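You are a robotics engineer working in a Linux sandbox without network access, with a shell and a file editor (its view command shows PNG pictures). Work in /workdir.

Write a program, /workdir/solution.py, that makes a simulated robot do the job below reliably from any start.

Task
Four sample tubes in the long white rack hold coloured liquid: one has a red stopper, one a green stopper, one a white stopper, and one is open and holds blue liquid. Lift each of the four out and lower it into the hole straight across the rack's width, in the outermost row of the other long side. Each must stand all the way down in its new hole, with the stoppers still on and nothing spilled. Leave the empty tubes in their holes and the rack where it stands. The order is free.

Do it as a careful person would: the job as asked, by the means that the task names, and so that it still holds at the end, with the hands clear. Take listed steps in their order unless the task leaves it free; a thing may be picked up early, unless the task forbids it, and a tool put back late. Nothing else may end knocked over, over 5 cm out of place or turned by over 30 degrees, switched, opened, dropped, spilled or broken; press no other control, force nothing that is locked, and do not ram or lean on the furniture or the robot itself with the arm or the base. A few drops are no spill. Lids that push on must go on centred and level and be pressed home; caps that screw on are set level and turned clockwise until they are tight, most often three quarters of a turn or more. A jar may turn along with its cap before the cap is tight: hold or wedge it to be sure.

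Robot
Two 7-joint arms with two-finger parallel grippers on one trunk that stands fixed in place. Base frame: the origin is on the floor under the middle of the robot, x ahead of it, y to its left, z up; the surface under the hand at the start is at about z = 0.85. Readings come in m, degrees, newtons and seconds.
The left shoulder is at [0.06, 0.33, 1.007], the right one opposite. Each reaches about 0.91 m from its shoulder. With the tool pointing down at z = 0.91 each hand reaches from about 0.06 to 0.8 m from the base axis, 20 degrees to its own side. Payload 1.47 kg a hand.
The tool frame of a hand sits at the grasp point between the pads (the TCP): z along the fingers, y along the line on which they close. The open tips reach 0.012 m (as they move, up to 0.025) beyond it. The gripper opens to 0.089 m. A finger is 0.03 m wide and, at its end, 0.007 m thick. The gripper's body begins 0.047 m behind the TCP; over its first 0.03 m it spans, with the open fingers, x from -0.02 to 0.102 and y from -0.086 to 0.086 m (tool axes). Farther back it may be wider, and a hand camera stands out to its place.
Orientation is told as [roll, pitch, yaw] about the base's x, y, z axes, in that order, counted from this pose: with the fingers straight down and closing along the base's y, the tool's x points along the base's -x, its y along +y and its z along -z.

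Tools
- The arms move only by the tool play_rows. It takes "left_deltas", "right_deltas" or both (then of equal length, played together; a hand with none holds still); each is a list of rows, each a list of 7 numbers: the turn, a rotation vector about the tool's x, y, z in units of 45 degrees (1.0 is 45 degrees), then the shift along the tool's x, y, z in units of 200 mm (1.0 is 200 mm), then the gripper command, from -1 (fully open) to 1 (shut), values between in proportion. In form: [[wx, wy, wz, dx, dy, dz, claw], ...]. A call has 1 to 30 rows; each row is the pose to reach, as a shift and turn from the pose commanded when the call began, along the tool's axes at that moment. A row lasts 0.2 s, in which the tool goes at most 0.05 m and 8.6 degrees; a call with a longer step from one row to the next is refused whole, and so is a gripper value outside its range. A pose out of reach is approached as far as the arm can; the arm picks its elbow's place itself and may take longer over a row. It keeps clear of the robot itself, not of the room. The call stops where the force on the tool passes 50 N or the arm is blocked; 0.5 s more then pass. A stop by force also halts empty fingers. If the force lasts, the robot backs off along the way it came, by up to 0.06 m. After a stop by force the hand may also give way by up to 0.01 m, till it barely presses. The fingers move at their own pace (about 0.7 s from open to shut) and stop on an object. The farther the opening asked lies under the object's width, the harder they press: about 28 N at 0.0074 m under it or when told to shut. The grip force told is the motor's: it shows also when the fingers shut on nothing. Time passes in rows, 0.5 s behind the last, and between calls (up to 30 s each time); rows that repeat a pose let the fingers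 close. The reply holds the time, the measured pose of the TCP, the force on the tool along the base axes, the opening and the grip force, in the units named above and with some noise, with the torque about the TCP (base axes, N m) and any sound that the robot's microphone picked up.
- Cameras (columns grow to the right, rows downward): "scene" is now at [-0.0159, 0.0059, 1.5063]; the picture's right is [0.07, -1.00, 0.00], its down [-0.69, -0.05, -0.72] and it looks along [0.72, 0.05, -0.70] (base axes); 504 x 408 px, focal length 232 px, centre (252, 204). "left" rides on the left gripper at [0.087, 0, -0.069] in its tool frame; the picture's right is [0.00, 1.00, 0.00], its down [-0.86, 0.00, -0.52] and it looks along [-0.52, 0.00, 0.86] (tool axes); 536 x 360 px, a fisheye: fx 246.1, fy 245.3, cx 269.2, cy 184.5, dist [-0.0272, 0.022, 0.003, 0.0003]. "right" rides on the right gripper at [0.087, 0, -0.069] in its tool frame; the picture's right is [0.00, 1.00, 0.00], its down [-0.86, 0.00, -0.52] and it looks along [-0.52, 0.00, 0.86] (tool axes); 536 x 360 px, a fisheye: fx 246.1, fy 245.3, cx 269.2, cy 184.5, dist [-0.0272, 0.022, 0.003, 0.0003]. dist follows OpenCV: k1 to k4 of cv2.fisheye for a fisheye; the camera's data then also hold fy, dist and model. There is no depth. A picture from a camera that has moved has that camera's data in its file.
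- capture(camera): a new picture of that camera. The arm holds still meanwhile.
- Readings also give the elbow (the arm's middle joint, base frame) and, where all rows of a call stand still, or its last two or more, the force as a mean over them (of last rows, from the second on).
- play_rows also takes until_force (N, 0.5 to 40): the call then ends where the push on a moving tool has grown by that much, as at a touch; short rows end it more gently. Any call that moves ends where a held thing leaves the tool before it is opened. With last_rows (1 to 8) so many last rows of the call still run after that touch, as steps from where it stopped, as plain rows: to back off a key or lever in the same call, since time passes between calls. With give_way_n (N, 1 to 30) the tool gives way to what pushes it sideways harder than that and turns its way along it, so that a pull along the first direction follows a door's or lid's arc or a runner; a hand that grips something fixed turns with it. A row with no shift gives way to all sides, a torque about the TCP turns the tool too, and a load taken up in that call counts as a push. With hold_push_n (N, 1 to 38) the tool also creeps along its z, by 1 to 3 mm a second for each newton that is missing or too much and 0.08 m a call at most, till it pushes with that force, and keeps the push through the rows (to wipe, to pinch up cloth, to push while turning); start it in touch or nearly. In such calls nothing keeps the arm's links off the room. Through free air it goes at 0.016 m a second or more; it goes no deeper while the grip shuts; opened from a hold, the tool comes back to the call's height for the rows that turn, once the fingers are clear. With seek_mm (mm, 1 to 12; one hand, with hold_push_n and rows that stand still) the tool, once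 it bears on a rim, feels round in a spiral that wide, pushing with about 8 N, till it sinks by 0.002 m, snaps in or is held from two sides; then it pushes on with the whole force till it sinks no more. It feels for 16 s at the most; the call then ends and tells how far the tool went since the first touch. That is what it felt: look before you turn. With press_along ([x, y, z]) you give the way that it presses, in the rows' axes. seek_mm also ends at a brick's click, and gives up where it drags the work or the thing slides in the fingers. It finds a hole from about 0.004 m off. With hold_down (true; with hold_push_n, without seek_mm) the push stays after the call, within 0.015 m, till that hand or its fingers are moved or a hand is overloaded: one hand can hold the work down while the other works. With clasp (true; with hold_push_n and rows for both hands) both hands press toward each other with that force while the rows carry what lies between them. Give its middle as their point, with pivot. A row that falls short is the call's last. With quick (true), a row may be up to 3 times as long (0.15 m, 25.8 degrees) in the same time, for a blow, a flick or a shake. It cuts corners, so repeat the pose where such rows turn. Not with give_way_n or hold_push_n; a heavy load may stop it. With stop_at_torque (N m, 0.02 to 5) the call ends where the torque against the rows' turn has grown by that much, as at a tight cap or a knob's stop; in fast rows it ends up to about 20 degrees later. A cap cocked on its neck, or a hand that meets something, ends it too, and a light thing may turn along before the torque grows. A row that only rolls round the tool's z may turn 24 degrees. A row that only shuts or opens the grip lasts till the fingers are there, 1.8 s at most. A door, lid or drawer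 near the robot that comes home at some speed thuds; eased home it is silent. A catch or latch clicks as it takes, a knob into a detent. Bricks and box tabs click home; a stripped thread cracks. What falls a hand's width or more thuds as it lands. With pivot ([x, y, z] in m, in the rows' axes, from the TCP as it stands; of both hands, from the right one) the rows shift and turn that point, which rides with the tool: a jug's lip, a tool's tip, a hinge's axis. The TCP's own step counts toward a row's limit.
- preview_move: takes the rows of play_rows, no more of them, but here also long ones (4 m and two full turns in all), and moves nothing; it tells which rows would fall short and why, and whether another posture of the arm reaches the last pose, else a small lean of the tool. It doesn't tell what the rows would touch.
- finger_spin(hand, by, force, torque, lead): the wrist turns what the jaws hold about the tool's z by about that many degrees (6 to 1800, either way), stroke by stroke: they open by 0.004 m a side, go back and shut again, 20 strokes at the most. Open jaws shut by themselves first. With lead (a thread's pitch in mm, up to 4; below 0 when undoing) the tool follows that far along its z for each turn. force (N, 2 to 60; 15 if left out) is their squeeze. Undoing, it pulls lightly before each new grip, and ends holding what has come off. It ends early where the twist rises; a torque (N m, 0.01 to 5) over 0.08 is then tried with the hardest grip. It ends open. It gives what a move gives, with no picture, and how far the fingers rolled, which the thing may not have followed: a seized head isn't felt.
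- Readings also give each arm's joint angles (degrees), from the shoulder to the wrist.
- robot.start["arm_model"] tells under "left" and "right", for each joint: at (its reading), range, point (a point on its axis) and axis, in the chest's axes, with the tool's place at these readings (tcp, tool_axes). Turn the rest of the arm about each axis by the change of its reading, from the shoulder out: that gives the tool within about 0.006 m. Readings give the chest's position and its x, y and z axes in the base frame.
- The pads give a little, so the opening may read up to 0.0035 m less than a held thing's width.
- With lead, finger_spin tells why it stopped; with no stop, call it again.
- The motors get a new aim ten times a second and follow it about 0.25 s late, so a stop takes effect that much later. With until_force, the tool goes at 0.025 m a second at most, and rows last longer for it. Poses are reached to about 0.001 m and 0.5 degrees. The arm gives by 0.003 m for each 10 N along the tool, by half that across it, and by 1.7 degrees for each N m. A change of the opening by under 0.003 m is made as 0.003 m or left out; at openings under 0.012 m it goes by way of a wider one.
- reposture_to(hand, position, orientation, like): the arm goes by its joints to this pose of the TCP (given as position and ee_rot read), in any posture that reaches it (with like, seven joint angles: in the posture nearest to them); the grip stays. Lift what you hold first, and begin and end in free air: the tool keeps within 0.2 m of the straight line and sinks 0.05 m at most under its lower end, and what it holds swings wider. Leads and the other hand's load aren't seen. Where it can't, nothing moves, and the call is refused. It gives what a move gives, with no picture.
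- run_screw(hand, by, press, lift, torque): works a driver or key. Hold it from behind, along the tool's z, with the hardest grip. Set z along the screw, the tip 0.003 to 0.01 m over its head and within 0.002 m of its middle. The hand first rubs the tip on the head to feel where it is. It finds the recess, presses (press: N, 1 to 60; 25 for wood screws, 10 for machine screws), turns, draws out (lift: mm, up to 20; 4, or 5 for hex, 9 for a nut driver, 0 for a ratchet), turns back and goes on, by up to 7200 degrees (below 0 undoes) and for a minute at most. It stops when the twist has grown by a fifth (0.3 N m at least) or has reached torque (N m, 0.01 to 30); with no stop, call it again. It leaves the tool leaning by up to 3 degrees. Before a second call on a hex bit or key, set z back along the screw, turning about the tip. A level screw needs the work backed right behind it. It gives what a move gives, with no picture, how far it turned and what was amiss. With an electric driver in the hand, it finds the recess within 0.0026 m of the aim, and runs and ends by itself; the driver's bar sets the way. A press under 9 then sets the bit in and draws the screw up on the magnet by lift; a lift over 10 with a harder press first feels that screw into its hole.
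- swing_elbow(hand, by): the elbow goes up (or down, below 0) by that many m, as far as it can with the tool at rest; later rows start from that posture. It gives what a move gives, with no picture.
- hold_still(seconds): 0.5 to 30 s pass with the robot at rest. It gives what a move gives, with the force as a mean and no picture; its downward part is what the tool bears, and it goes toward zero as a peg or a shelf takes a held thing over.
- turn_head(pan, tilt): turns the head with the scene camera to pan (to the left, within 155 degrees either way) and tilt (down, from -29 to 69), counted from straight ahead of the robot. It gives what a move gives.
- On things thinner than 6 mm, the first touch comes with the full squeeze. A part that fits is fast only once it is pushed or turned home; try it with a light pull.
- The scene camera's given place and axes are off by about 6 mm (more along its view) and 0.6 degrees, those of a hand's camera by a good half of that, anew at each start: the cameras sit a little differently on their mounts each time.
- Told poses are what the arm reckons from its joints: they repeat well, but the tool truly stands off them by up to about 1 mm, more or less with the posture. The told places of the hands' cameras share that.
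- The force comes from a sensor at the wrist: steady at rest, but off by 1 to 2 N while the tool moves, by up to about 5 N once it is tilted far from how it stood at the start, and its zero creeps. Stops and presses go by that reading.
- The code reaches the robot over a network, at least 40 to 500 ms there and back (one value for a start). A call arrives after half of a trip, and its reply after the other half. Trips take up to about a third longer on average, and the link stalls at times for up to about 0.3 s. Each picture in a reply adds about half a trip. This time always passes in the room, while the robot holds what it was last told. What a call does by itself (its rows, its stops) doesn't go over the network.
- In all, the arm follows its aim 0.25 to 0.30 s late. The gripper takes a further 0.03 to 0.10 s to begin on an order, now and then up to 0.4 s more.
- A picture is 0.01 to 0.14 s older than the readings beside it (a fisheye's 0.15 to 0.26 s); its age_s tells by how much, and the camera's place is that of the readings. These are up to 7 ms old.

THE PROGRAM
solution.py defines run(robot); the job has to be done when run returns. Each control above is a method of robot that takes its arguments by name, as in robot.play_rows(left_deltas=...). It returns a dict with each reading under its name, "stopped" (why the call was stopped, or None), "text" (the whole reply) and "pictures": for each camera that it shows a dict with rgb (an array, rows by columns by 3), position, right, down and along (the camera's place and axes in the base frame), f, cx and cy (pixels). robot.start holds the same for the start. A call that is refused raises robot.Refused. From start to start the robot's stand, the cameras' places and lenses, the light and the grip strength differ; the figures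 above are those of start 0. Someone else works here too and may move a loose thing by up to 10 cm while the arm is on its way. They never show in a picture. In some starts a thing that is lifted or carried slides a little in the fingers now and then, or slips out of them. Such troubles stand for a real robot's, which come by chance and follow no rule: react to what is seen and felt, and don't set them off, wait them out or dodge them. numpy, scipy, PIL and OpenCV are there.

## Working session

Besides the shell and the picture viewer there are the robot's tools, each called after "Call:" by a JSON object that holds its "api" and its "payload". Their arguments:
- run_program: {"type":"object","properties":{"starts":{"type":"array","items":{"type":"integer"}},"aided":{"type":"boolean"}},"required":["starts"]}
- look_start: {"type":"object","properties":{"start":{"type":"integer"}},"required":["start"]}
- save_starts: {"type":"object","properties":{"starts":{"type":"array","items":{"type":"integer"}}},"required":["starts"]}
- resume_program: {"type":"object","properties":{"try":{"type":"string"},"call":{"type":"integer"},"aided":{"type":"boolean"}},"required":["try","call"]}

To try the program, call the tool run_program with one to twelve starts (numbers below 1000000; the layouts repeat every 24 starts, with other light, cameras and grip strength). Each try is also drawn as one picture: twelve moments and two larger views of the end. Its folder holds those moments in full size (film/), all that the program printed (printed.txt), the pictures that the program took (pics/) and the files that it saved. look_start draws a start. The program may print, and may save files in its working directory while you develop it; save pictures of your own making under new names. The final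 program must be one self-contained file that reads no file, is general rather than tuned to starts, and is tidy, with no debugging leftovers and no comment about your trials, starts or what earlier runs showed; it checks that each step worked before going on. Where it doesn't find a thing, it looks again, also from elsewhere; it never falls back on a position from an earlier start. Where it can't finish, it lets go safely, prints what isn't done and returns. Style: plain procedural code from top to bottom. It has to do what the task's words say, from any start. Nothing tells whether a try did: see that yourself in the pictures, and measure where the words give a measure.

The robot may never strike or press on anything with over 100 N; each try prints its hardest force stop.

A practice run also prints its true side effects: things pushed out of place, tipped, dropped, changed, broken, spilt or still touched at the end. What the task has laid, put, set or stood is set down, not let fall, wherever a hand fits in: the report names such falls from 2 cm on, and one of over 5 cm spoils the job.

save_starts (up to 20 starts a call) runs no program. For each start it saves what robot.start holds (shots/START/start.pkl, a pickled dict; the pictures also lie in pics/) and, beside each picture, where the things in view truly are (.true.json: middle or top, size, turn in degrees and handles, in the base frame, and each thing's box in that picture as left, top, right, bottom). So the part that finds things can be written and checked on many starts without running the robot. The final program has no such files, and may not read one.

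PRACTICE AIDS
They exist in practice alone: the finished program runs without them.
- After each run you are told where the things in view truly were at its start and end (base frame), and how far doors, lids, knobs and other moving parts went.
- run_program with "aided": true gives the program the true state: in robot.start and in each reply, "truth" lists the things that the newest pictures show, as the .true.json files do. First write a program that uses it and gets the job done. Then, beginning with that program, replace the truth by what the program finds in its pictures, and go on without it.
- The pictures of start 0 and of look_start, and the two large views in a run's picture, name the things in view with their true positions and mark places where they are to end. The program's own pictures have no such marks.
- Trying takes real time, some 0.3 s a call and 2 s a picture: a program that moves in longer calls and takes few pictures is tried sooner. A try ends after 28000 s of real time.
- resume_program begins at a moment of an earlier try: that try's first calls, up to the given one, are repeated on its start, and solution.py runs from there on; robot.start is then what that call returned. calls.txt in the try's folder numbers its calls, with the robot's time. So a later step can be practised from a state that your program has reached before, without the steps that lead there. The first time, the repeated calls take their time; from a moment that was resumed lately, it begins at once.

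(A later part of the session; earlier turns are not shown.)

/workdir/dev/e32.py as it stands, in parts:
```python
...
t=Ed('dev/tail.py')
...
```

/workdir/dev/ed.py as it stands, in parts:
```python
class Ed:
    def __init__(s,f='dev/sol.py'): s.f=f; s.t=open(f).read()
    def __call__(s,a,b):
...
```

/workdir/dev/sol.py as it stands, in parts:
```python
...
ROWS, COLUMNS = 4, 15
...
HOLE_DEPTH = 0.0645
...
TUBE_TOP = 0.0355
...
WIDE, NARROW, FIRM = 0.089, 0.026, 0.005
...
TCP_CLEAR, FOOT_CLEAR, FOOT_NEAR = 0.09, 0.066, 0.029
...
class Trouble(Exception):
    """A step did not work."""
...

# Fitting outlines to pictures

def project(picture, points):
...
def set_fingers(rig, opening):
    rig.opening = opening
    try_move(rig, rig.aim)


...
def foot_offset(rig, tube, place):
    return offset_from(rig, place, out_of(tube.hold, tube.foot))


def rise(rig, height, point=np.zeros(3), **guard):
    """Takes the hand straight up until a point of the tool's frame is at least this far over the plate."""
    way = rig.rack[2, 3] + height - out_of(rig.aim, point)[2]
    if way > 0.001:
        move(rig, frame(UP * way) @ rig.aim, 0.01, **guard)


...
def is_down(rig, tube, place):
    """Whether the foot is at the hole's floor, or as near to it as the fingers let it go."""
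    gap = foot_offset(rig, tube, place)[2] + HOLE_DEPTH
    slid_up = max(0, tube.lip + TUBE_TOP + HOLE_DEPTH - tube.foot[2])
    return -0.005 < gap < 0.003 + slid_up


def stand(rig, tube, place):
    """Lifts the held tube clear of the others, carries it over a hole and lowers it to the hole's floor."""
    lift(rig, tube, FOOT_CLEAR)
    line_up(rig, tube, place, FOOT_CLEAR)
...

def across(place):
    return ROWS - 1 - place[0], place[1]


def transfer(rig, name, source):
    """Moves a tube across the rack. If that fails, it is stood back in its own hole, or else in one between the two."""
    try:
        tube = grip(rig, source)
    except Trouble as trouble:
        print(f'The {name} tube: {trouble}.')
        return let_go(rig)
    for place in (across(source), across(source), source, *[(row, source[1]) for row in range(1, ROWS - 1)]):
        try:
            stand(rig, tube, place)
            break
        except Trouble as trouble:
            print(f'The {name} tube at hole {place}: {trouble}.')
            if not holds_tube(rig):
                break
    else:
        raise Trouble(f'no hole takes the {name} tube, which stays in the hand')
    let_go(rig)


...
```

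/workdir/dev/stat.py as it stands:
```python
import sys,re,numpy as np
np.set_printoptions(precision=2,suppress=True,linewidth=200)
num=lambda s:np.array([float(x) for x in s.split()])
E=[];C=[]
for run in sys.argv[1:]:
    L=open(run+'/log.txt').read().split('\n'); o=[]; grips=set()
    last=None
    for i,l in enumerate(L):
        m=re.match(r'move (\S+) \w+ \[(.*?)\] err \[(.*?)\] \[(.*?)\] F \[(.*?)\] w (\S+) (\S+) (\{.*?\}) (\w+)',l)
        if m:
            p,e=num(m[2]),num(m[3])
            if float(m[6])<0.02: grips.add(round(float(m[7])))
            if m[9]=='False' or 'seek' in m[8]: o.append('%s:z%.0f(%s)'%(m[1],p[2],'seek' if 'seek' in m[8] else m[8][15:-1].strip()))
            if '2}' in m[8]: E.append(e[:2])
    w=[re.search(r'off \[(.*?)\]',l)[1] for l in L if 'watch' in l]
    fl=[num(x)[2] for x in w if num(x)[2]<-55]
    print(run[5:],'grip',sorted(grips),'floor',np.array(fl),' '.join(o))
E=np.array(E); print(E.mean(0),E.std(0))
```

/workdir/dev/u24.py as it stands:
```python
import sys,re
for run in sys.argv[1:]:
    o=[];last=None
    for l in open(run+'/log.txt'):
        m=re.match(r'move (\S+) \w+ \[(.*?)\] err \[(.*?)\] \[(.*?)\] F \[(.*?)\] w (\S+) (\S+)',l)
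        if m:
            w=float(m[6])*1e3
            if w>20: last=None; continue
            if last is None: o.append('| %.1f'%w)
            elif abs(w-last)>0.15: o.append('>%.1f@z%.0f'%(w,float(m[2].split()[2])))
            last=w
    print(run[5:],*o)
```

Call:
{"api": "run_program", "payload": {"starts": [133,134,135,136,137,138,139,140,141,142,143,144]}}

```text
start 133: the program ran to its end; ended at 233 s after 107 calls; force stops 0; side effects: none; picture: runs/038_start133/film.png
truly, at the start (base frame, m): sample tube middle [0.496, -0.157, 0.937], turned -90.0 degrees; white rack front row hole 15 top [0.432, -0.157, 0.887], turned -90.0 degrees; sample tube middle [0.496, -0.111, 0.937], turned -90.0 degrees; white rack front row hole 12 top [0.432, -0.111, 0.887], turned -90.0 degrees; sample tube middle [0.496, -0.065, 0.937], turned -90.0 degrees; white rack front row hole 9 top [0.431, -0.066, 0.887], turned -90.0 degrees; sample tube middle [0.496, -0.019, 0.937], turned -90.0 degrees; white rack front row hole 6 top [0.431, -0.02, 0.887], turned -90.0 degrees; glass test tube middle [0.432, 0.041, 0.937], turned -90.0 degrees; glass test tube middle [0.432, 0.056, 0.937], turned -90.0 degrees; tube stopper middle [0.496, -0.019, 0.989], turned -90.0 degrees; glass test tube middle [0.432, 0.026, 0.937], turned -90.0 degrees; glass test tube middle [0.453, 0.056, 0.937], turned -90.0 degrees; glass test tube middle [0.475, 0.056, 0.937], turned -90.0 degrees; glass test tube middle [0.497, 0.041, 0.937], turned -90.0 degrees; glass test tube middle [0.497, 0.056, 0.937], turned -90.0 degrees
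truly, at the end (base frame, m): sample tube middle [0.431, -0.157, 0.937], turned -90.0 degrees; white rack front row hole 15 top [0.432, -0.157, 0.887], turned -90.0 degrees; sample tube middle [0.431, -0.111, 0.937], turned -90.0 degrees; white rack front row hole 12 top [0.432, -0.111, 0.887], turned -90.0 degrees; sample tube middle [0.431, -0.066, 0.937], turned -90.0 degrees; white rack front row hole 9 top [0.431, -0.066, 0.887], turned -90.0 degrees; sample tube middle [0.431, -0.02, 0.937], turned -90.0 degrees; white rack front row hole 6 top [0.431, -0.02, 0.887], turned -90.0 degrees; blank tube middle [0.472, 0.376, 0.905], turned -90.0 degrees; glass test tube middle [0.473, 0.401, 0.905], turned -90.0 degrees; glass test tube middle [0.473, 0.427, 0.905], turned -90.0 degrees; tube stopper middle [0.43, -0.11, 0.989], turned -90.0 degrees; glass test tube middle [0.499, 0.374, 0.905], turned -90.0 degrees; glass test tube middle [0.499, 0.401, 0.905], turned -90.0 degrees; glass test tube middle [0.497, 0.427, 0.905], turned -90.0 degrees; glass test tube middle [0.499, 0.453, 0.905], turned -90.0 degrees
All four tubes stand in their new holes.

start 134: the program ran to its end; ended at 211 s after 107 calls; force stops 0; side effects: none; picture: runs/038_start134/film.png
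truly, at the start (base frame, m): sample tube middle [0.496, -0.107, 0.937], turned -90.0 degrees; white rack front row hole 15 top [0.432, -0.107, 0.887], turned -90.0 degrees; sample tube middle [0.496, -0.061, 0.937], turned -90.0 degrees; white rack front row hole 12 top [0.432, -0.061, 0.887], turned -90.0 degrees; sample tube middle [0.496, -0.015, 0.937], turned -90.0 degrees; white rack front row hole 9 top [0.431, -0.016, 0.887], turned -90.0 degrees; sample tube middle [0.496, 0.031, 0.937], turned -90.0 degrees; white rack front row hole 6 top [0.431, 0.03, 0.887], turned -90.0 degrees; glass test tube middle [0.432, 0.106, 0.937], turned -90.0 degrees; glass test tube middle [0.432, 0.091, 0.937], turned -90.0 degrees; glass test tube middle [0.432, 0.076, 0.937], turned -90.0 degrees; tube stopper middle [0.496, 0.031, 0.989], turned -90.0 degrees; glass test tube middle [0.453, 0.106, 0.937], turned -90.0 degrees; glass test tube middle [0.475, 0.106, 0.937], turned -90.0 degrees; glass test tube middle [0.497, 0.106, 0.937], turned -90.0 degrees; glass test tube middle [0.497, 0.091, 0.937], turned -90.0 degrees
truly, at the end (base frame, m): sample tube middle [0.431, -0.107, 0.937], turned -89.0 degrees; white rack front row hole 15 top [0.432, -0.107, 0.887], turned -90.0 degrees; sample tube middle [0.432, -0.061, 0.937], turned -90.0 degrees; white rack front row hole 12 top [0.432, -0.061, 0.887], turned -90.0 degrees; sample tube middle [0.431, -0.016, 0.937], turned -90.0 degrees; white rack front row hole 9 top [0.431, -0.016, 0.887], turned -90.0 degrees; sample tube middle [0.431, 0.03, 0.937], turned -90.0 degrees; white rack front row hole 6 top [0.431, 0.03, 0.887], turned -90.0 degrees; blank tube middle [0.472, 0.426, 0.905], turned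 -90.0 degrees; glass test tube middle [0.473, 0.451, 0.905], turned -90.0 degrees; glass test tube middle [0.499, 0.424, 0.905], turned -90.0 degrees; glass test tube middle [0.473, 0.477, 0.905], turned -90.0 degrees; glass test tube middle [0.499, 0.451, 0.905], turned -90.0 degrees; glass test tube middle [0.497, 0.477, 0.905], turned -90.0 degrees; glass test tube middle [0.499, 0.503, 0.905], turned -90.0 degrees; controller power switch middle [0.487, -0.544, 0.913], turned to -9.0 degrees (shut -9.0, open 9.0)
truly, parts that move: controller power switch turns from -9 (shut) to 9 (open) degrees: -9 at the start, -9 to -9 on the way, -9 at the end
All four tubes stand in their new holes.

start 135: the program ran to its end; ended at 256 s after 107 calls; force stops 0; side effects: none; picture: runs/038_start135/film.png
truly, at the start (base frame, m): sample tube middle [0.496, -0.157, 0.937], turned -90.0 degrees; white rack front row hole 15 top [0.432, -0.157, 0.887], turned -90.0 degrees; sample tube middle [0.496, -0.111, 0.937], turned -90.0 degrees; white rack front row hole 12 top [0.432, -0.111, 0.887], turned -90.0 degrees; sample tube middle [0.496, -0.065, 0.937], turned -90.0 degrees; white rack front row hole 9 top [0.431, -0.066, 0.887], turned -90.0 degrees; sample tube middle [0.496, -0.019, 0.937], turned -90.0 degrees; white rack front row hole 6 top [0.431, -0.02, 0.887], turned -90.0 degrees; tube stopper middle [0.496, -0.11, 0.989], turned -90.0 degrees; tube stopper middle [0.496, -0.019, 0.989], turned -90.0 degrees; glass test tube middle [0.432, 0.056, 0.937], turned -90.0 degrees; glass test tube middle [0.432, 0.041, 0.937], turned -90.0 degrees; glass test tube middle [0.453, 0.056, 0.937], turned -90.0 degrees; glass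 test tube middle [0.432, 0.026, 0.937], turned -90.0 degrees; glass test tube middle [0.475, 0.056, 0.937], turned -90.0 degrees; tube stopper middle [0.496, -0.064, 0.989], turned -90.0 degrees
truly, at the end (base frame, m): sample tube middle [0.431, -0.157, 0.937], turned -90.0 degrees; white rack front row hole 15 top [0.432, -0.157, 0.887], turned -90.0 degrees; sample tube middle [0.431, -0.112, 0.937], turned -90.0 degrees; white rack front row hole 12 top [0.432, -0.111, 0.887], turned -90.0 degrees; sample tube middle [0.432, -0.066, 0.937], turned -90.0 degrees; white rack front row hole 9 top [0.431, -0.066, 0.887], turned -90.0 degrees; sample tube middle [0.431, -0.021, 0.937], turned -90.0 degrees; white rack front row hole 6 top [0.431, -0.02, 0.887], turned -90.0 degrees; blank tube middle [0.472, 0.376, 0.905], turned -90.0 degrees; glass test tube middle [0.473, 0.401, 0.905], turned -90.0 degrees; tube stopper middle [0.43, -0.113, 0.989], turned -90.0 degrees; glass test tube middle [0.473, 0.427, 0.905], turned -90.0 degrees; glass test tube middle [0.499, 0.374, 0.905], turned -90.0 degrees; glass test tube middle [0.499, 0.401, 0.905], turned -90.0 degrees; glass test tube middle [0.497, 0.427, 0.905], turned -90.0 degrees; glass test tube middle [0.499, 0.453, 0.905], turned -90.0 degrees
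All four tubes stand in their new holes.

start 136: the program ran to its end; ended at 234 s after 107 calls; force stops 0; side effects: none; picture: runs/038_start136/film.png
truly, at the start (base frame, m): sample tube middle [0.496, -0.107, 0.937], turned -90.0 degrees; white rack front row hole 15 top [0.432, -0.107, 0.887], turned -90.0 degrees; sample tube middle [0.496, -0.061, 0.937], turned -90.0 degrees; white rack front row hole 12 top [0.432, -0.061, 0.887], turned -90.0 degrees; sample tube middle [0.496, -0.015, 0.937], turned -90.0 degrees; white rack front row hole 9 top [0.431, -0.016, 0.887], turned -90.0 degrees; sample tube middle [0.496, 0.031, 0.937], turned -90.0 degrees; white rack front row hole 6 top [0.431, 0.03, 0.887], turned -90.0 degrees; tube stopper middle [0.496, -0.06, 0.989], turned -90.0 degrees; tube stopper middle [0.496, -0.014, 0.989], turned -90.0 degrees; tube stopper middle [0.496, 0.031, 0.989], turned -90.0 degrees; glass test tube middle [0.432, 0.106, 0.937], turned -90.0 degrees; glass test tube middle [0.432, 0.091, 0.937], turned -90.0 degrees; glass test tube middle [0.453, 0.106, 0.937], turned -90.0 degrees; glass test tube middle [0.432, 0.076, 0.937], turned -90.0 degrees; glass test tube middle [0.475, 0.106, 0.937], turned -90.0 degrees
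truly, at the end (base frame, m): sample tube middle [0.431, -0.107, 0.937], turned -90.0 degrees; white rack front row hole 15 top [0.432, -0.107, 0.887], turned -90.0 degrees; sample tube middle [0.432, -0.061, 0.937], turned -90.0 degrees; white rack front row hole 12 top [0.431, -0.061, 0.887], turned -90.0 degrees; sample tube middle [0.432, -0.016, 0.937], turned -90.0 degrees; white rack front row hole 9 top [0.431, -0.016, 0.887], turned -90.0 degrees; sample tube middle [0.431, 0.029, 0.937], turned -90.0 degrees; white rack front row hole 6 top [0.431, 0.03, 0.887], turned -90.0 degrees; blank tube middle [0.472, 0.426, 0.905], turned -90.0 degrees; glass test tube middle [0.473, 0.451, 0.905], turned -90.0 degrees; glass test tube middle [0.499, 0.424, 0.905], turned -90.0 degrees; glass test tube middle [0.473, 0.477, 0.905], turned -90.0 degrees; glass test tube middle [0.499, 0.451, 0.905], turned -90.0 degrees; glass test tube middle [0.497, 0.477, 0.905], turned -90.0 degrees; glass test tube middle [0.499, 0.503, 0.905], turned -90.0 degrees; controller power switch middle [0.487, -0.544, 0.913], turned to -9.0 degrees (shut -9.0, open 9.0)
truly, parts that move: controller power switch turns from -9 (shut) to 9 (open) degrees: -9 at the start, -9 to -9 on the way, -9 at the end
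All four tubes stand in their new holes.

start 137: the program ran to its end; ended at 263 s after 107 calls; force stops 0; side effects: none; picture: runs/038_start137/film.png
truly, at the start (base frame, m): sample tube middle [0.496, -0.107, 0.937], turned -90.0 degrees; white rack front row hole 15 top [0.432, -0.107, 0.887], turned -90.0 degrees; sample tube middle [0.496, -0.061, 0.937], turned -90.0 degrees; white rack front row hole 12 top [0.432, -0.061, 0.887], turned -90.0 degrees; sample tube middle [0.496, -0.015, 0.937], turned -90.0 degrees; white rack front row hole 9 top [0.431, -0.016, 0.887], turned -90.0 degrees; sample tube middle [0.496, 0.031, 0.937], turned -90.0 degrees; white rack front row hole 6 top [0.431, 0.03, 0.887], turned -90.0 degrees; tube stopper middle [0.496, -0.06, 0.989], turned -90.0 degrees; glass test tube middle [0.432, 0.106, 0.937], turned -90.0 degrees; glass test tube middle [0.432, 0.091, 0.937], turned -90.0 degrees; tube stopper middle [0.496, 0.031, 0.989], turned -90.0 degrees; tube stopper middle [0.496, -0.014, 0.989], turned -90.0 degrees; glass test tube middle [0.453, 0.106, 0.937], turned -90.0 degrees; glass test tube middle [0.432, 0.076, 0.937], turned -90.0 degrees; glass test tube middle [0.475, 0.106, 0.937], turned -90.0 degrees
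truly, at the end (base frame, m): sample tube middle [0.431, -0.107, 0.937], turned -90.0 degrees; white rack front row hole 15 top [0.432, -0.107, 0.887], turned -90.0 degrees; sample tube middle [0.432, -0.061, 0.937], turned -90.0 degrees; white rack front row hole 12 top [0.432, -0.061, 0.887], turned -90.0 degrees; sample tube middle [0.431, -0.015, 0.937], turned -90.0 degrees; white rack front row hole 9 top [0.431, -0.016, 0.887], turned -90.0 degrees; sample tube middle [0.431, 0.029, 0.937], turned -90.0 degrees; white rack front row hole 6 top [0.431, 0.03, 0.887], turned -90.0 degrees; blank tube middle [0.472, 0.426, 0.905], turned -90.0 degrees; glass test tube middle [0.473, 0.451, 0.905], turned -90.0 degrees; glass test tube middle [0.499, 0.424, 0.905], turned -90.0 degrees; glass test tube middle [0.473, 0.477, 0.905], turned -90.0 degrees; glass test tube middle [0.499, 0.451, 0.905], turned -90.0 degrees; glass test tube middle [0.497, 0.477, 0.905], turned -90.0 degrees; glass test tube middle [0.499, 0.503, 0.905], turned -90.0 degrees; controller power switch middle [0.487, -0.544, 0.913], turned to -9.0 degrees (shut -9.0, open 9.0)
truly, parts that move: controller power switch turns from -9 (shut) to 9 (open) degrees: -9 at the start, -9 to -9 on the way, -9 at the end
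All four tubes stand in their new holes.

start 138: the program ran to its end; ended at 214 s after 107 calls; force stops 0; side effects: none; picture: runs/038_start138/film.png
truly, at the start (base frame, m): sample tube middle [0.496, -0.107, 0.937], turned -90.0 degrees; white rack front row hole 15 top [0.432, -0.107, 0.887], turned -90.0 degrees; sample tube middle [0.496, -0.061, 0.937], turned -90.0 degrees; white rack front row hole 12 top [0.432, -0.061, 0.887], turned -90.0 degrees; sample tube middle [0.496, -0.015, 0.937], turned -90.0 degrees; white rack front row hole 9 top [0.431, -0.016, 0.887], turned -90.0 degrees; sample tube middle [0.496, 0.031, 0.937], turned -90.0 degrees; white rack front row hole 6 top [0.431, 0.03, 0.887], turned -90.0 degrees; tube stopper middle [0.496, 0.031, 0.989], turned -90.0 degrees; tube stopper middle [0.496, -0.014, 0.989], turned -90.0 degrees; tube stopper middle [0.496, -0.06, 0.989], turned -90.0 degrees; glass test tube middle [0.432, 0.091, 0.937], turned -90.0 degrees; glass test tube middle [0.432, 0.076, 0.937], turned -90.0 degrees; glass test tube middle [0.432, 0.106, 0.937], turned -90.0 degrees; glass test tube middle [0.453, 0.106, 0.937], turned -90.0 degrees; glass test tube middle [0.475, 0.106, 0.937], turned -90.0 degrees
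truly, at the end (base frame, m): sample tube middle [0.431, -0.107, 0.937], turned -89.0 degrees; white rack front row hole 15 top [0.432, -0.107, 0.887], turned -90.0 degrees; sample tube middle [0.432, -0.061, 0.937], turned -90.0 degrees; white rack front row hole 12 top [0.432, -0.061, 0.887], turned -90.0 degrees; sample tube middle [0.432, -0.015, 0.937], turned -90.0 degrees; white rack front row hole 9 top [0.431, -0.016, 0.887], turned -90.0 degrees; sample tube middle [0.432, 0.03, 0.937], turned -90.0 degrees; white rack front row hole 6 top [0.431, 0.03, 0.887], turned -90.0 degrees; blank tube middle [0.472, 0.426, 0.905], turned -90.0 degrees; glass test tube middle [0.473, 0.451, 0.905], turned -90.0 degrees; glass test tube middle [0.499, 0.424, 0.905], turned -90.0 degrees; glass test tube middle [0.473, 0.477, 0.905], turned -90.0 degrees; glass test tube middle [0.499, 0.451, 0.905], turned -90.0 degrees; glass test tube middle [0.497, 0.477, 0.905], turned -90.0 degrees; glass test tube middle [0.499, 0.503, 0.905], turned -90.0 degrees; controller power switch middle [0.487, -0.544, 0.913], turned to -9.0 degrees (shut -9.0, open 9.0)
truly, parts that move: controller power switch turns from -9 (shut) to 9 (open) degrees: -9 at the start, -9 to -9 on the way, -9 at the end
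All four tubes stand in their new holes.

start 139: the program ran to its end; ended at 237 s after 107 calls; force stops 0; side effects: none; picture: runs/038_start139/film.png
truly, at the start (base frame, m): sample tube middle [0.496, -0.107, 0.937], turned -90.0 degrees; white rack front row hole 15 top [0.432, -0.107, 0.887], turned -90.0 degrees; sample tube middle [0.496, -0.061, 0.937], turned -90.0 degrees; white rack front row hole 12 top [0.432, -0.061, 0.887], turned -90.0 degrees; sample tube middle [0.496, -0.015, 0.937], turned -90.0 degrees; white rack front row hole 9 top [0.431, -0.016, 0.887], turned -90.0 degrees; sample tube middle [0.496, 0.031, 0.937], turned -90.0 degrees; white rack front row hole 6 top [0.431, 0.03, 0.887], turned -90.0 degrees; tube stopper middle [0.496, 0.031, 0.989], turned -90.0 degrees; glass test tube middle [0.432, 0.106, 0.937], turned -90.0 degrees; glass test tube middle [0.432, 0.091, 0.937], turned -90.0 degrees; glass test tube middle [0.432, 0.076, 0.937], turned -90.0 degrees; tube stopper middle [0.496, -0.014, 0.989], turned -90.0 degrees; glass test tube middle [0.453, 0.106, 0.937], turned -90.0 degrees; glass test tube middle [0.475, 0.106, 0.937], turned -90.0 degrees; glass test tube middle [0.497, 0.106, 0.937], turned -90.0 degrees
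truly, at the end (base frame, m): sample tube middle [0.431, -0.107, 0.937], turned -89.0 degrees; white rack front row hole 15 top [0.432, -0.107, 0.887], turned -90.0 degrees; sample tube middle [0.431, -0.062, 0.937], turned -90.0 degrees; white rack front row hole 12 top [0.431, -0.061, 0.887], turned -90.0 degrees; sample tube middle [0.432, -0.015, 0.937], turned -90.0 degrees; white rack front row hole 9 top [0.431, -0.016, 0.887], turned -90.0 degrees; sample tube middle [0.431, 0.03, 0.937], turned -90.0 degrees; white rack front row hole 6 top [0.431, 0.03, 0.887], turned -90.0 degrees; blank tube middle [0.472, 0.426, 0.905], turned -90.0 degrees; glass test tube middle [0.473, 0.451, 0.905], turned -90.0 degrees; glass test tube middle [0.499, 0.424, 0.905], turned -90.0 degrees; glass test tube middle [0.473, 0.477, 0.905], turned -90.0 degrees; glass test tube middle [0.499, 0.451, 0.905], turned -90.0 degrees; glass test tube middle [0.497, 0.477, 0.905], turned -90.0 degrees; glass test tube middle [0.499, 0.503, 0.905], turned -90.0 degrees; controller power switch middle [0.487, -0.544, 0.913], turned to -9.0 degrees (shut -9.0, open 9.0)
truly, parts that move: controller power switch turns from -9 (shut) to 9 (open) degrees: -9 at the start, -9 to -9 on the way, -9 at the end
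All four tubes stand in their new holes.

start 140: the program ran to its end; ended at 284 s after 107 calls; force stops 0; side effects: none; picture: runs/038_start140/film.png
truly, at the start (base frame, m): sample tube middle [0.496, -0.107, 0.937], turned -90.0 degrees; white rack front row hole 15 top [0.432, -0.107, 0.887], turned -90.0 degrees; sample tube middle [0.496, -0.061, 0.937], turned -90.0 degrees; white rack front row hole 12 top [0.432, -0.061, 0.887], turned -90.0 degrees; sample tube middle [0.496, -0.015, 0.937], turned -90.0 degrees; white rack front row hole 9 top [0.431, -0.016, 0.887], turned -90.0 degrees; sample tube middle [0.496, 0.031, 0.937], turned -90.0 degrees; white rack front row hole 6 top [0.431, 0.03, 0.887], turned -90.0 degrees; tube stopper middle [0.496, -0.06, 0.989], turned -90.0 degrees; glass test tube middle [0.432, 0.106, 0.937], turned -90.0 degrees; glass test tube middle [0.432, 0.091, 0.937], turned -90.0 degrees; tube stopper middle [0.496, 0.031, 0.989], turned -90.0 degrees; tube stopper middle [0.496, -0.014, 0.989], turned -90.0 degrees; glass test tube middle [0.432, 0.076, 0.937], turned -90.0 degrees; glass test tube middle [0.453, 0.106, 0.937], turned -90.0 degrees; glass test tube middle [0.475, 0.106, 0.937], turned -90.0 degrees
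truly, at the end (base frame, m): sample tube middle [0.429, -0.109, 0.937], turned -90.0 degrees; white rack front row hole 15 top [0.43, -0.108, 0.887], turned -90.0 degrees; sample tube middle [0.429, -0.062, 0.937], turned -85.0 degrees; white rack front row hole 12 top [0.43, -0.063, 0.887], turned -90.0 degrees; sample tube middle [0.429, -0.017, 0.937], turned -90.0 degrees; white rack front row hole 9 top [0.43, -0.017, 0.887], turned -90.0 degrees; sample tube middle [0.43, 0.028, 0.937], turned -90.0 degrees; white rack front row hole 6 top [0.43, 0.029, 0.887], turned -90.0 degrees; blank tube middle [0.472, 0.426, 0.905], turned -90.0 degrees; glass test tube middle [0.473, 0.451, 0.905], turned -90.0 degrees; glass test tube middle [0.499, 0.424, 0.905], turned -90.0 degrees; glass test tube middle [0.473, 0.477, 0.905], turned -90.0 degrees; glass test tube middle [0.499, 0.451, 0.905], turned -90.0 degrees; glass test tube middle [0.497, 0.477, 0.905], turned -90.0 degrees; glass test tube middle [0.499, 0.503, 0.905], turned -90.0 degrees; controller power switch middle [0.487, -0.544, 0.913], turned to -9.0 degrees (shut -9.0, open 9.0)
truly, parts that move: controller power switch turns from -9 (shut) to 9 (open) degrees: -9 at the start, -9 to -9 on the way, -9 at the end
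All four tubes stand in their new holes.

start 141: the program ran to its end; ended at 239 s after 107 calls; force stops 0; side effects: none; picture: runs/038_start141/film.png
truly, at the start (base frame, m): sample tube middle [0.496, -0.107, 0.937], turned -90.0 degrees; white rack front row hole 15 top [0.432, -0.107, 0.887], turned -90.0 degrees; sample tube middle [0.496, -0.061, 0.937], turned -90.0 degrees; white rack front row hole 12 top [0.432, -0.061, 0.887], turned -90.0 degrees; sample tube middle [0.496, -0.015, 0.937], turned -90.0 degrees; white rack front row hole 9 top [0.431, -0.016, 0.887], turned -90.0 degrees; sample tube middle [0.496, 0.031, 0.937], turned -90.0 degrees; white rack front row hole 6 top [0.431, 0.03, 0.887], turned -90.0 degrees; tube stopper middle [0.496, -0.06, 0.989], turned -90.0 degrees; tube stopper middle [0.496, 0.031, 0.989], turned -90.0 degrees; tube stopper middle [0.496, -0.014, 0.989], turned -90.0 degrees; glass test tube middle [0.432, 0.106, 0.937], turned -90.0 degrees; glass test tube middle [0.432, 0.091, 0.937], turned -90.0 degrees; glass test tube middle [0.432, 0.076, 0.937], turned -90.0 degrees; glass test tube middle [0.453, 0.106, 0.937], turned -90.0 degrees; glass test tube middle [0.475, 0.106, 0.937], turned -90.0 degrees
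truly, at the end (base frame, m): sample tube middle [0.431, -0.107, 0.937], turned -89.0 degrees; white rack front row hole 15 top [0.432, -0.107, 0.887], turned -90.0 degrees; sample tube middle [0.431, -0.062, 0.937], turned -90.0 degrees; white rack front row hole 12 top [0.432, -0.061, 0.887], turned -90.0 degrees; sample tube middle [0.432, -0.015, 0.937], turned -90.0 degrees; white rack front row hole 9 top [0.431, -0.016, 0.887], turned -90.0 degrees; sample tube middle [0.431, 0.03, 0.937], turned -90.0 degrees; white rack front row hole 6 top [0.431, 0.03, 0.887], turned -90.0 degrees; blank tube middle [0.472, 0.426, 0.905], turned -90.0 degrees; glass test tube middle [0.473, 0.451, 0.905], turned -90.0 degrees; glass test tube middle [0.499, 0.424, 0.905], turned -90.0 degrees; glass test tube middle [0.473, 0.477, 0.905], turned -90.0 degrees; glass test tube middle [0.499, 0.451, 0.905], turned -90.0 degrees; glass test tube middle [0.497, 0.477, 0.905], turned -90.0 degrees; glass test tube middle [0.499, 0.503, 0.905], turned -90.0 degrees; controller power switch middle [0.487, -0.544, 0.913], turned to -9.0 degrees (shut -9.0, open 9.0)
truly, parts that move: controller power switch turns from -9 (shut) to 9 (open) degrees: -9 at the start, -9 to -9 on the way, -9 at the end
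All four tubes stand in their new holes.

start 142: the program ran to its end; ended at 238 s after 107 calls; force stops 0; side effects: none; picture: runs/038_start142/film.png
truly, at the start (base frame, m): sample tube middle [0.496, -0.107, 0.937], turned -90.0 degrees; white rack front row hole 15 top [0.432, -0.107, 0.887], turned -90.0 degrees; sample tube middle [0.496, -0.061, 0.937], turned -90.0 degrees; white rack front row hole 12 top [0.432, -0.061, 0.887], turned -90.0 degrees; sample tube middle [0.496, -0.015, 0.937], turned -90.0 degrees; white rack front row hole 9 top [0.431, -0.016, 0.887], turned -90.0 degrees; sample tube middle [0.496, 0.031, 0.937], turned -90.0 degrees; white rack front row hole 6 top [0.431, 0.03, 0.887], turned -90.0 degrees; tube stopper middle [0.496, 0.031, 0.989], turned -90.0 degrees; glass test tube middle [0.432, 0.106, 0.937], turned -90.0 degrees; glass test tube middle [0.432, 0.091, 0.937], turned -90.0 degrees; tube stopper middle [0.496, -0.014, 0.989], turned -90.0 degrees; glass test tube middle [0.432, 0.076, 0.937], turned -90.0 degrees; glass test tube middle [0.453, 0.106, 0.937], turned -90.0 degrees; glass test tube middle [0.475, 0.106, 0.937], turned -90.0 degrees; glass test tube middle [0.497, 0.106, 0.937], turned -90.0 degrees
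truly, at the end (base frame, m): sample tube middle [0.431, -0.106, 0.937], turned -89.0 degrees; white rack front row hole 15 top [0.431, -0.107, 0.887], turned -90.0 degrees; sample tube middle [0.431, -0.061, 0.937], turned -106.0 degrees; white rack front row hole 12 top [0.431, -0.061, 0.887], turned -90.0 degrees; sample tube middle [0.431, -0.016, 0.937], turned -90.0 degrees; white rack front row hole 9 top [0.431, -0.016, 0.887], turned -90.0 degrees; sample tube middle [0.431, 0.029, 0.937], turned -90.0 degrees; white rack front row hole 6 top [0.431, 0.03, 0.887], turned -90.0 degrees; blank tube middle [0.472, 0.426, 0.905], turned -90.0 degrees; glass test tube middle [0.473, 0.451, 0.905], turned -90.0 degrees; glass test tube middle [0.499, 0.424, 0.905], turned -90.0 degrees; glass test tube middle [0.473, 0.477, 0.905], turned -90.0 degrees; glass test tube middle [0.499, 0.451, 0.905], turned -90.0 degrees; glass test tube middle [0.497, 0.477, 0.905], turned -90.0 degrees; glass test tube middle [0.499, 0.503, 0.905], turned -90.0 degrees; controller power switch middle [0.487, -0.544, 0.913], turned to -9.0 degrees (shut -9.0, open 9.0)
truly, parts that move: controller power switch turns from -9 (shut) to 9 (open) degrees: -9 at the start, -9 to -9 on the way, -9 at the end
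All four tubes stand in their new holes.

start 143: the program ran to its end; ended at 225 s after 107 calls; force stops 0; side effects: none; picture: runs/038_start143/film.png
truly, at the start (base frame, m): sample tube middle [0.496, -0.107, 0.937], turned -90.0 degrees; white rack front row hole 15 top [0.432, -0.107, 0.887], turned -90.0 degrees; sample tube middle [0.496, -0.061, 0.937], turned -90.0 degrees; white rack front row hole 12 top [0.432, -0.061, 0.887], turned -90.0 degrees; sample tube middle [0.496, -0.015, 0.937], turned -90.0 degrees; white rack front row hole 9 top [0.431, -0.016, 0.887], turned -90.0 degrees; sample tube middle [0.496, 0.031, 0.937], turned -90.0 degrees; white rack front row hole 6 top [0.431, 0.03, 0.887], turned -90.0 degrees; tube stopper middle [0.496, 0.031, 0.989], turned -90.0 degrees; tube stopper middle [0.496, -0.06, 0.989], turned -90.0 degrees; tube stopper middle [0.496, -0.014, 0.989], turned -90.0 degrees; glass test tube middle [0.432, 0.106, 0.937], turned -90.0 degrees; glass test tube middle [0.432, 0.091, 0.937], turned -90.0 degrees; glass test tube middle [0.432, 0.076, 0.937], turned -90.0 degrees; glass test tube middle [0.453, 0.106, 0.937], turned -90.0 degrees; glass test tube middle [0.475, 0.106, 0.937], turned -90.0 degrees
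truly, at the end (base frame, m): sample tube middle [0.431, -0.107, 0.937], turned -75.0 degrees; white rack front row hole 15 top [0.432, -0.107, 0.887], turned -90.0 degrees; sample tube middle [0.432, -0.062, 0.937], turned -90.0 degrees; white rack front row hole 12 top [0.432, -0.061, 0.887], turned -90.0 degrees; sample tube middle [0.431, -0.016, 0.937], turned -100.0 degrees; white rack front row hole 9 top [0.431, -0.016, 0.887], turned -90.0 degrees; sample tube middle [0.431, 0.03, 0.937], turned -103.0 degrees; white rack front row hole 6 top [0.431, 0.03, 0.887], turned -90.0 degrees; blank tube middle [0.472, 0.426, 0.905], turned -90.0 degrees; glass test tube middle [0.473, 0.451, 0.905], turned -90.0 degrees; glass test tube middle [0.499, 0.424, 0.905], turned -90.0 degrees; glass test tube middle [0.473, 0.477, 0.905], turned -90.0 degrees; glass test tube middle [0.499, 0.451, 0.905], turned -90.0 degrees; glass test tube middle [0.497, 0.477, 0.905], turned -90.0 degrees; glass test tube middle [0.499, 0.503, 0.905], turned -90.0 degrees; controller power switch middle [0.487, -0.544, 0.913], turned to -9.0 degrees (shut -9.0, open 9.0)
truly, parts that move: controller power switch turns from -9 (shut) to 9 (open) degrees: -9 at the start, -9 to -9 on the way, -9 at the end
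All four tubes stand in their new holes.

start 144: the program ran to its end; ended at 221 s after 107 calls; force stops 0; side effects: none; picture: runs/038_start144/film.png
truly, at the start (base frame, m): sample tube middle [0.496, -0.057, 0.937], turned -90.0 degrees; white rack front row hole 15 top [0.432, -0.057, 0.887], turned -90.0 degrees; sample tube middle [0.496, -0.011, 0.937], turned -90.0 degrees; white rack front row hole 12 top [0.432, -0.011, 0.887], turned -90.0 degrees; sample tube middle [0.496, 0.035, 0.937], turned -90.0 degrees; white rack front row hole 9 top [0.431, 0.034, 0.887], turned -90.0 degrees; sample tube middle [0.496, 0.081, 0.937], turned -90.0 degrees; white rack front row hole 6 top [0.431, 0.08, 0.887], turned -90.0 degrees; tube stopper middle [0.496, -0.01, 0.989], turned -90.0 degrees; tube stopper middle [0.496, 0.081, 0.989], turned -90.0 degrees; glass test tube middle [0.432, 0.156, 0.937], turned -90.0 degrees; glass test tube middle [0.432, 0.141, 0.937], turned -90.0 degrees; glass test tube middle [0.432, 0.126, 0.937], turned -90.0 degrees; glass test tube middle [0.453, 0.156, 0.937], turned -90.0 degrees; tube stopper middle [0.496, 0.036, 0.989], turned -90.0 degrees; glass test tube middle [0.475, 0.156, 0.937], turned -90.0 degrees
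truly, at the end (base frame, m): sample tube middle [0.431, -0.057, 0.937], turned -90.0 degrees; white rack front row hole 15 top [0.432, -0.057, 0.887], turned -90.0 degrees; sample tube middle [0.431, -0.012, 0.937], turned -90.0 degrees; white rack front row hole 12 top [0.431, -0.011, 0.887], turned -90.0 degrees; sample tube middle [0.432, 0.035, 0.937], turned -90.0 degrees; white rack front row hole 9 top [0.431, 0.034, 0.887], turned -90.0 degrees; sample tube middle [0.432, 0.079, 0.937], turned -71.0 degrees; white rack front row hole 6 top [0.431, 0.08, 0.887], turned -90.0 degrees; glass test tube middle [0.432, 0.157, 0.937], turned -90.0 degrees; blank tube middle [0.472, 0.476, 0.905], turned -90.0 degrees; controller power switch middle [0.487, -0.494, 0.913], turned to -9.0 degrees (shut -9.0, open 9.0); glass test tube middle [0.453, 0.156, 0.937], turned -90.0 degrees; glass test tube middle [0.432, 0.141, 0.937], turned -90.0 degrees; glass test tube middle [0.473, 0.501, 0.905], turned -90.0 degrees; glass test tube middle [0.499, 0.474, 0.905], turned -90.0 degrees; tube stopper middle [0.433, 0.078, 0.989], turned -71.0 degrees
truly, parts that move: controller power switch turns from -9 (shut) to 9 (open) degrees: -9 at the start, -9 to -9 on the way, -9 at the end
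All four tubes stand in their new holes.
```

```bash
cd /workdir; python3 dev/u24.py runs/038_*; python3 dev/stat.py runs/038_*; for d in runs/038_*; do echo $d; grep -v "All four" $d/printed.txt; done
```

```text
038_start133 | 12.5 | 12.5 | 12.5 | 12.5
038_start134 | 12.3 | 12.3 | 12.3 | 12.3
038_start135 | 12.5 | 12.5 | 12.5 | 12.5
038_start136 | 12.4 | 12.4 | 12.4 | 12.4
038_start137 | 12.3 | 12.3 | 12.3 | 12.3
038_start138 | 12.2 | 12.2 | 12.2 | 12.2
038_start139 | 12.4 | 12.4 | 12.4 | 12.4
038_start140 | 12.2 | 12.2 | 12.2 >11.9@z983 | 12.2
038_start141 | 12.3 | 12.3 | 12.3 | 12.3
038_start142 | 12.5 | 12.5 | 12.5 >11.6@z1115 | 12.5
038_start143 | 12.4 >12.0@z1116 | 12.4 >12.0@z1115 | 12.4 | 12.4 >12.0@z1125
038_start144 | 12.5 >11.6@z1116 | 12.5 | 12.5 | 12.5
038_start133 grip [12, 13, 14] floor [-64.57 -64.56 -64.55 -64.4 ] 59.1:z985(2) 112.0:z985(2) 164.8:z986(2) 218.0:z995(2)
038_start134 grip [16, 17, 18] floor [-64.58 -64.56 -64.59 -64.49] 53.7:z985(2) 102.2:z985(2) 150.1:z986(2) 198.4:z994(2)
038_start135 grip [17, 18, 19] floor [-64.55 -64.57 -64.52 -64.3 ] 67.2:z985(2) 124.9:z985(2) 181.9:z985(2) 238.9:z995(2)
038_start136 grip [15, 16, 25, 26] floor [-64.59 -64.55 -64.53 -64.38] 60.6:z985(2) 113.2:z985(2) 165.8:z984(2) 219.0:z995(2)
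038_start137 grip [16, 17, 18, 28, 29] floor [-64.54 -64.57 -64.55 -64.35] 67.1:z985(2) 126.4:z984(2) 185.2:z985(2) 244.9:z995(2)
038_start138 grip [22, 23, 24] floor [-64.59 -65.57 -64.57 -64.55] 56.1:z985(2) 105.0:z985(2) 152.9:z986(2) 200.8:z995(2)
038_start139 grip [15, 16, 17, 18, 25, 26] floor [-64.57 -64.57 -64.51 -64.61] 60.5:z985(2) 114.0:z985(2) 167.6:z985(2) 221.8:z995(2)
038_start140 grip [11, 12, 13] floor [-64.56 -64.58 -64.61 -64.63] 69.4:z985(2) 131.5:z985(2) 177.6:z1044(2) 203.1:z983(seek) 264.9:z995(2)
038_start141 grip [12, 13, 14, 15, 16] floor [-64.57 -64.65 -64.77 -64.21] 62.7:z985(2) 118.0:z985(2) 158.1:z1045(2) 167.4:z985(seek) 222.7:z995(2)
038_start142 grip [22, 23] floor [-64.63 -64.63 -64.94 -64.17] 60.5:z985(2) 114.8:z985(2) 168.3:z984(2) 222.1:z994(2)
038_start143 grip [13, 14, 15] floor [-64.76 -64.63 -64.56 -64.55] 58.3:z985(2) 108.7:z985(2) 159.3:z985(2) 211.0:z995(2)
038_start144 grip [22, 23, 24] floor [-64.49 -64.54 -64.48 -64.64] 55.4:z987(2) 106.0:z986(2) 155.9:z986(2) 206.5:z995(2)
[0.   0.07] [0.34 0.3 ]
runs/038_start133
runs/038_start134
runs/038_start135
runs/038_start136
runs/038_start137
runs/038_start138
runs/038_start139
runs/038_start140
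runs/038_start141
runs/038_start142
runs/038_start143
runs/038_start144
```

View /workdir/runs/038_start143/film.png

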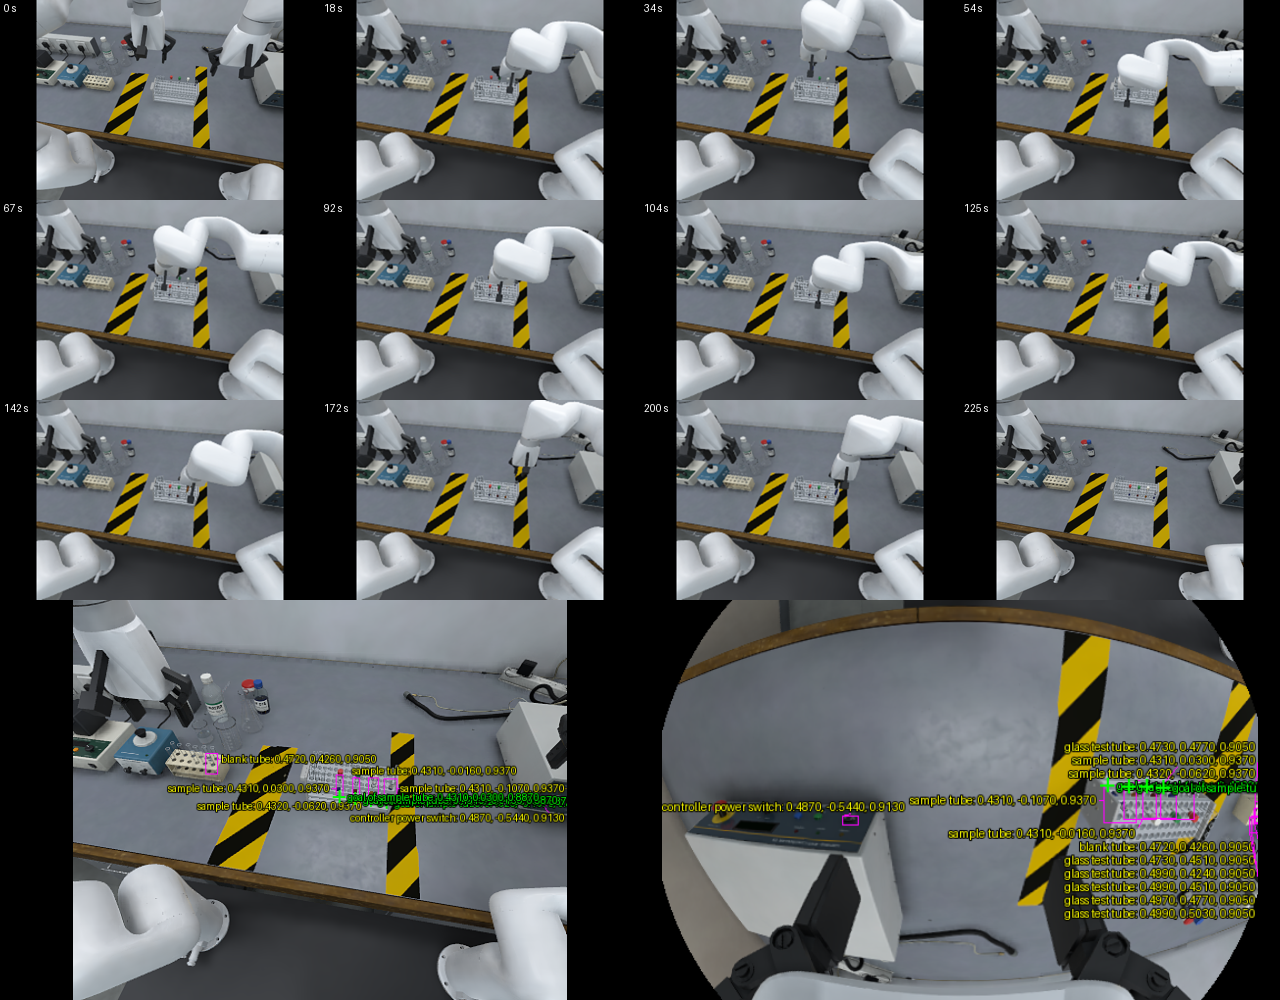

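```bash
cd /workdir; cp dev/sol.py dev/sol_v5.py; python3 - <<'E'
p='dev/sol.py'; s=open(p).read()
def rep(a,b):
    global s
    assert s.count(a)==1,a
    s=s.replace(a,b)
rep('''    """Whether the foot is at the hole's floor, or as near to it as the fingers let it go."""
    gap = foot_offset(rig, tube, place)[2] + HOLE_DEPTH
    slid_up = max(0, tube.lip + TUBE_TOP + HOLE_DEPTH - tube.foot[2])
    return -0.005 < gap < 0.003 + slid_up
''','''    """Whether the foot is at the hole's floor, or as near to it as the fingers let it go.

    In a hole other than its goal, the tube only has to be deep enough to be let go safely.
    """
    gap = foot_offset(rig, tube, place)[2] + HOLE_DEPTH
    slid_up = max(0, tube.lip + TUBE_TOP + HOLE_DEPTH - tube.foot[2])
    slack = 0 if place == across(tube.source) else 0.015
    return -0.005 - slack < gap < 0.003 + slid_up + slack
''')
rep('''def across(place):
    return ROWS - 1 - place[0], place[1]


''','')
rep('''# Fitting outlines to pictures
''','''def across(place):
    return ROWS - 1 - place[0], place[1]


# Fitting outlines to pictures
''')
rep('''    except Trouble as trouble:
        print(f'The {name} tube: {trouble}.')''','''    except (Trouble, rig.robot.Refused) as trouble:
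        print(f'The {name} tube: {trouble}.')''')
rep('''        except Trouble as trouble:
            print(f'The {name} tube at hole''','''        except (Trouble, rig.robot.Refused) as trouble:
            print(f'The {name} tube at hole''')
open(p,'w').write(s)
E
diff dev/sol_v5.py dev/sol.py; awk 'length>120{print FILENAME": "FNR}' dev/sol.py; python3 -m pyflakes dev/sol.py 2>&1 | head
cat > dev/exp14.py <<'E'


# forced failures: the red tube never lines up with its goal; the green tube is let slip early in its first lift
_line_up=line_up
def line_up(rig,tube,place,height):
    if tube.source[1]==9 and place==across(tube.source) and height==FOOT_NEAR and _N.setdefault('red',0)<2:
        _N['red']+=1; raise Trouble('forced')
    return _line_up(rig,tube,place,height)
_N={}
_lift=lift
def lift(rig,tube,height):
    if tube.source[1]==6 and not _N.get('green'):
        _N['green']=1; _lift(rig,tube,-0.055); set_fingers(rig,NARROW); set_fingers(rig,0.02); rise(rig,TCP_CLEAR); set_fingers(rig,FIRM)
    return _lift(rig,tube,height)
E
cat dev/sol.py dev/tail.py dev/exp14.py > solution.py
```

```text
107a108,111
> def across(place):
>     return ROWS - 1 - place[0], place[1]
> 
> 
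549c553,556
<     """Whether the foot is at the hole's floor, or as near to it as the fingers let it go."""
---
>     """Whether the foot is at the hole's floor, or as near to it as the fingers let it go.
> 
>     In a hole other than its goal, the tube only has to be deep enough to be let go safely.
>     """
552c559,560
<     return -0.005 < gap < 0.003 + slid_up
---
>     slack = 0 if place == across(tube.source) else 0.015
>     return -0.005 - slack < gap < 0.003 + slid_up + slack
583,586d590
< def across(place):
<     return ROWS - 1 - place[0], place[1]
< 
< 
591c595
<     except Trouble as trouble:
---
>     except (Trouble, rig.robot.Refused) as trouble:
598c602
<         except Trouble as trouble:
---
>         except (Trouble, rig.robot.Refused) as trouble:
python3.13: No module named pyflakes
```

Call:
{"api": "run_program", "payload": {"starts": [2], "aided": true}}

```text
start 2: the program ran to its end; ended at 295 s after 154 calls; force stops 0; side effects: none; picture: runs/039_start2/film.png
truly, at the start (base frame, m): sample tube middle [0.496, -0.107, 0.937], turned -90.0 degrees; white rack front row hole 15 top [0.432, -0.107, 0.887], turned -90.0 degrees; sample tube middle [0.496, -0.061, 0.937], turned -90.0 degrees; white rack front row hole 12 top [0.432, -0.061, 0.887], turned -90.0 degrees; sample tube middle [0.496, -0.015, 0.937], turned -90.0 degrees; white rack front row hole 9 top [0.431, -0.016, 0.887], turned -90.0 degrees; sample tube middle [0.496, 0.031, 0.937], turned -90.0 degrees; white rack front row hole 6 top [0.431, 0.03, 0.887], turned -90.0 degrees; tube stopper middle [0.496, 0.031, 0.989], turned -90.0 degrees; glass test tube middle [0.432, 0.106, 0.937], turned -90.0 degrees; glass test tube middle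 [0.432, 0.091, 0.937], turned -90.0 degrees; glass test tube middle [0.432, 0.076, 0.937], turned -90.0 degrees; glass test tube middle [0.453, 0.106, 0.937], turned -90.0 degrees; tube stopper middle [0.496, -0.014, 0.989], turned -90.0 degrees; glass test tube middle [0.475, 0.106, 0.937], turned -90.0 degrees; glass test tube middle [0.497, 0.106, 0.937], turned -90.0 degrees
truly, at the end (base frame, m): sample tube middle [0.431, -0.107, 0.937], turned -89.0 degrees; white rack front row hole 15 top [0.432, -0.107, 0.887], turned -90.0 degrees; sample tube middle [0.431, -0.061, 0.937], turned -90.0 degrees; white rack front row hole 12 top [0.431, -0.061, 0.887], turned -90.0 degrees; sample tube middle [0.431, -0.016, 0.937], turned -88.0 degrees; white rack front row hole 9 top [0.431, -0.016, 0.887], turned -90.0 degrees; sample tube middle [0.431, 0.03, 0.937], turned -90.0 degrees; white rack front row hole 6 top [0.431, 0.03, 0.887], turned -90.0 degrees; blank tube middle [0.472, 0.426, 0.905], turned -90.0 degrees; glass test tube middle [0.473, 0.451, 0.905], turned -90.0 degrees; glass test tube middle [0.499, 0.424, 0.905], turned -90.0 degrees; glass test tube middle [0.473, 0.477, 0.905], turned -90.0 degrees; glass test tube middle [0.499, 0.451, 0.905], turned -90.0 degrees; glass test tube middle [0.497, 0.477, 0.905], turned -90.0 degrees; glass test tube middle [0.499, 0.503, 0.905], turned -90.0 degrees; controller power switch middle [0.487, -0.544, 0.913], turned to -9.0 degrees (shut -9.0, open 9.0)
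truly, parts that move: controller power switch turns from -9 (shut) to 9 (open) degrees: -9 at the start, -9 to -9 on the way, -9 at the end
The red-stoppered tube at hole (0, 9): forced.
The red-stoppered tube at hole (0, 9): forced.
The green-stoppered tube at hole (0, 6): the tube has left the fingers.
All four tubes stand in their new holes.
```

```bash
cd /workdir; cp dev/sol.py solution.py; python3 - <<'E'
import ast,re
s=open('solution.py').read(); t=ast.parse(s)
names=[n.name for n in t.body if isinstance(n,(ast.FunctionDef,ast.ClassDef))]
for n in t.body:
    if isinstance(n,ast.Assign):
        names+=[x.id for x in ast.walk(n.targets[0]) if isinstance(x,ast.Name)]
    if isinstance(n,(ast.Import,ast.ImportFrom)): names+=[a.asname or a.name for a in n.names]
print('unused:',[n for n in names if len(re.findall(r'\b'+n+r'\b',s))<2])
print('io/truth:',re.findall(r'open\(|pickle|truth|imwrite|\.save',s), len(s.splitlines()),'lines')
E
md5sum solution.py
```

```text
unused: ['run']
io/truth: [] 627 lines
0f535269870b04a567885d9de630bddd  solution.py
```

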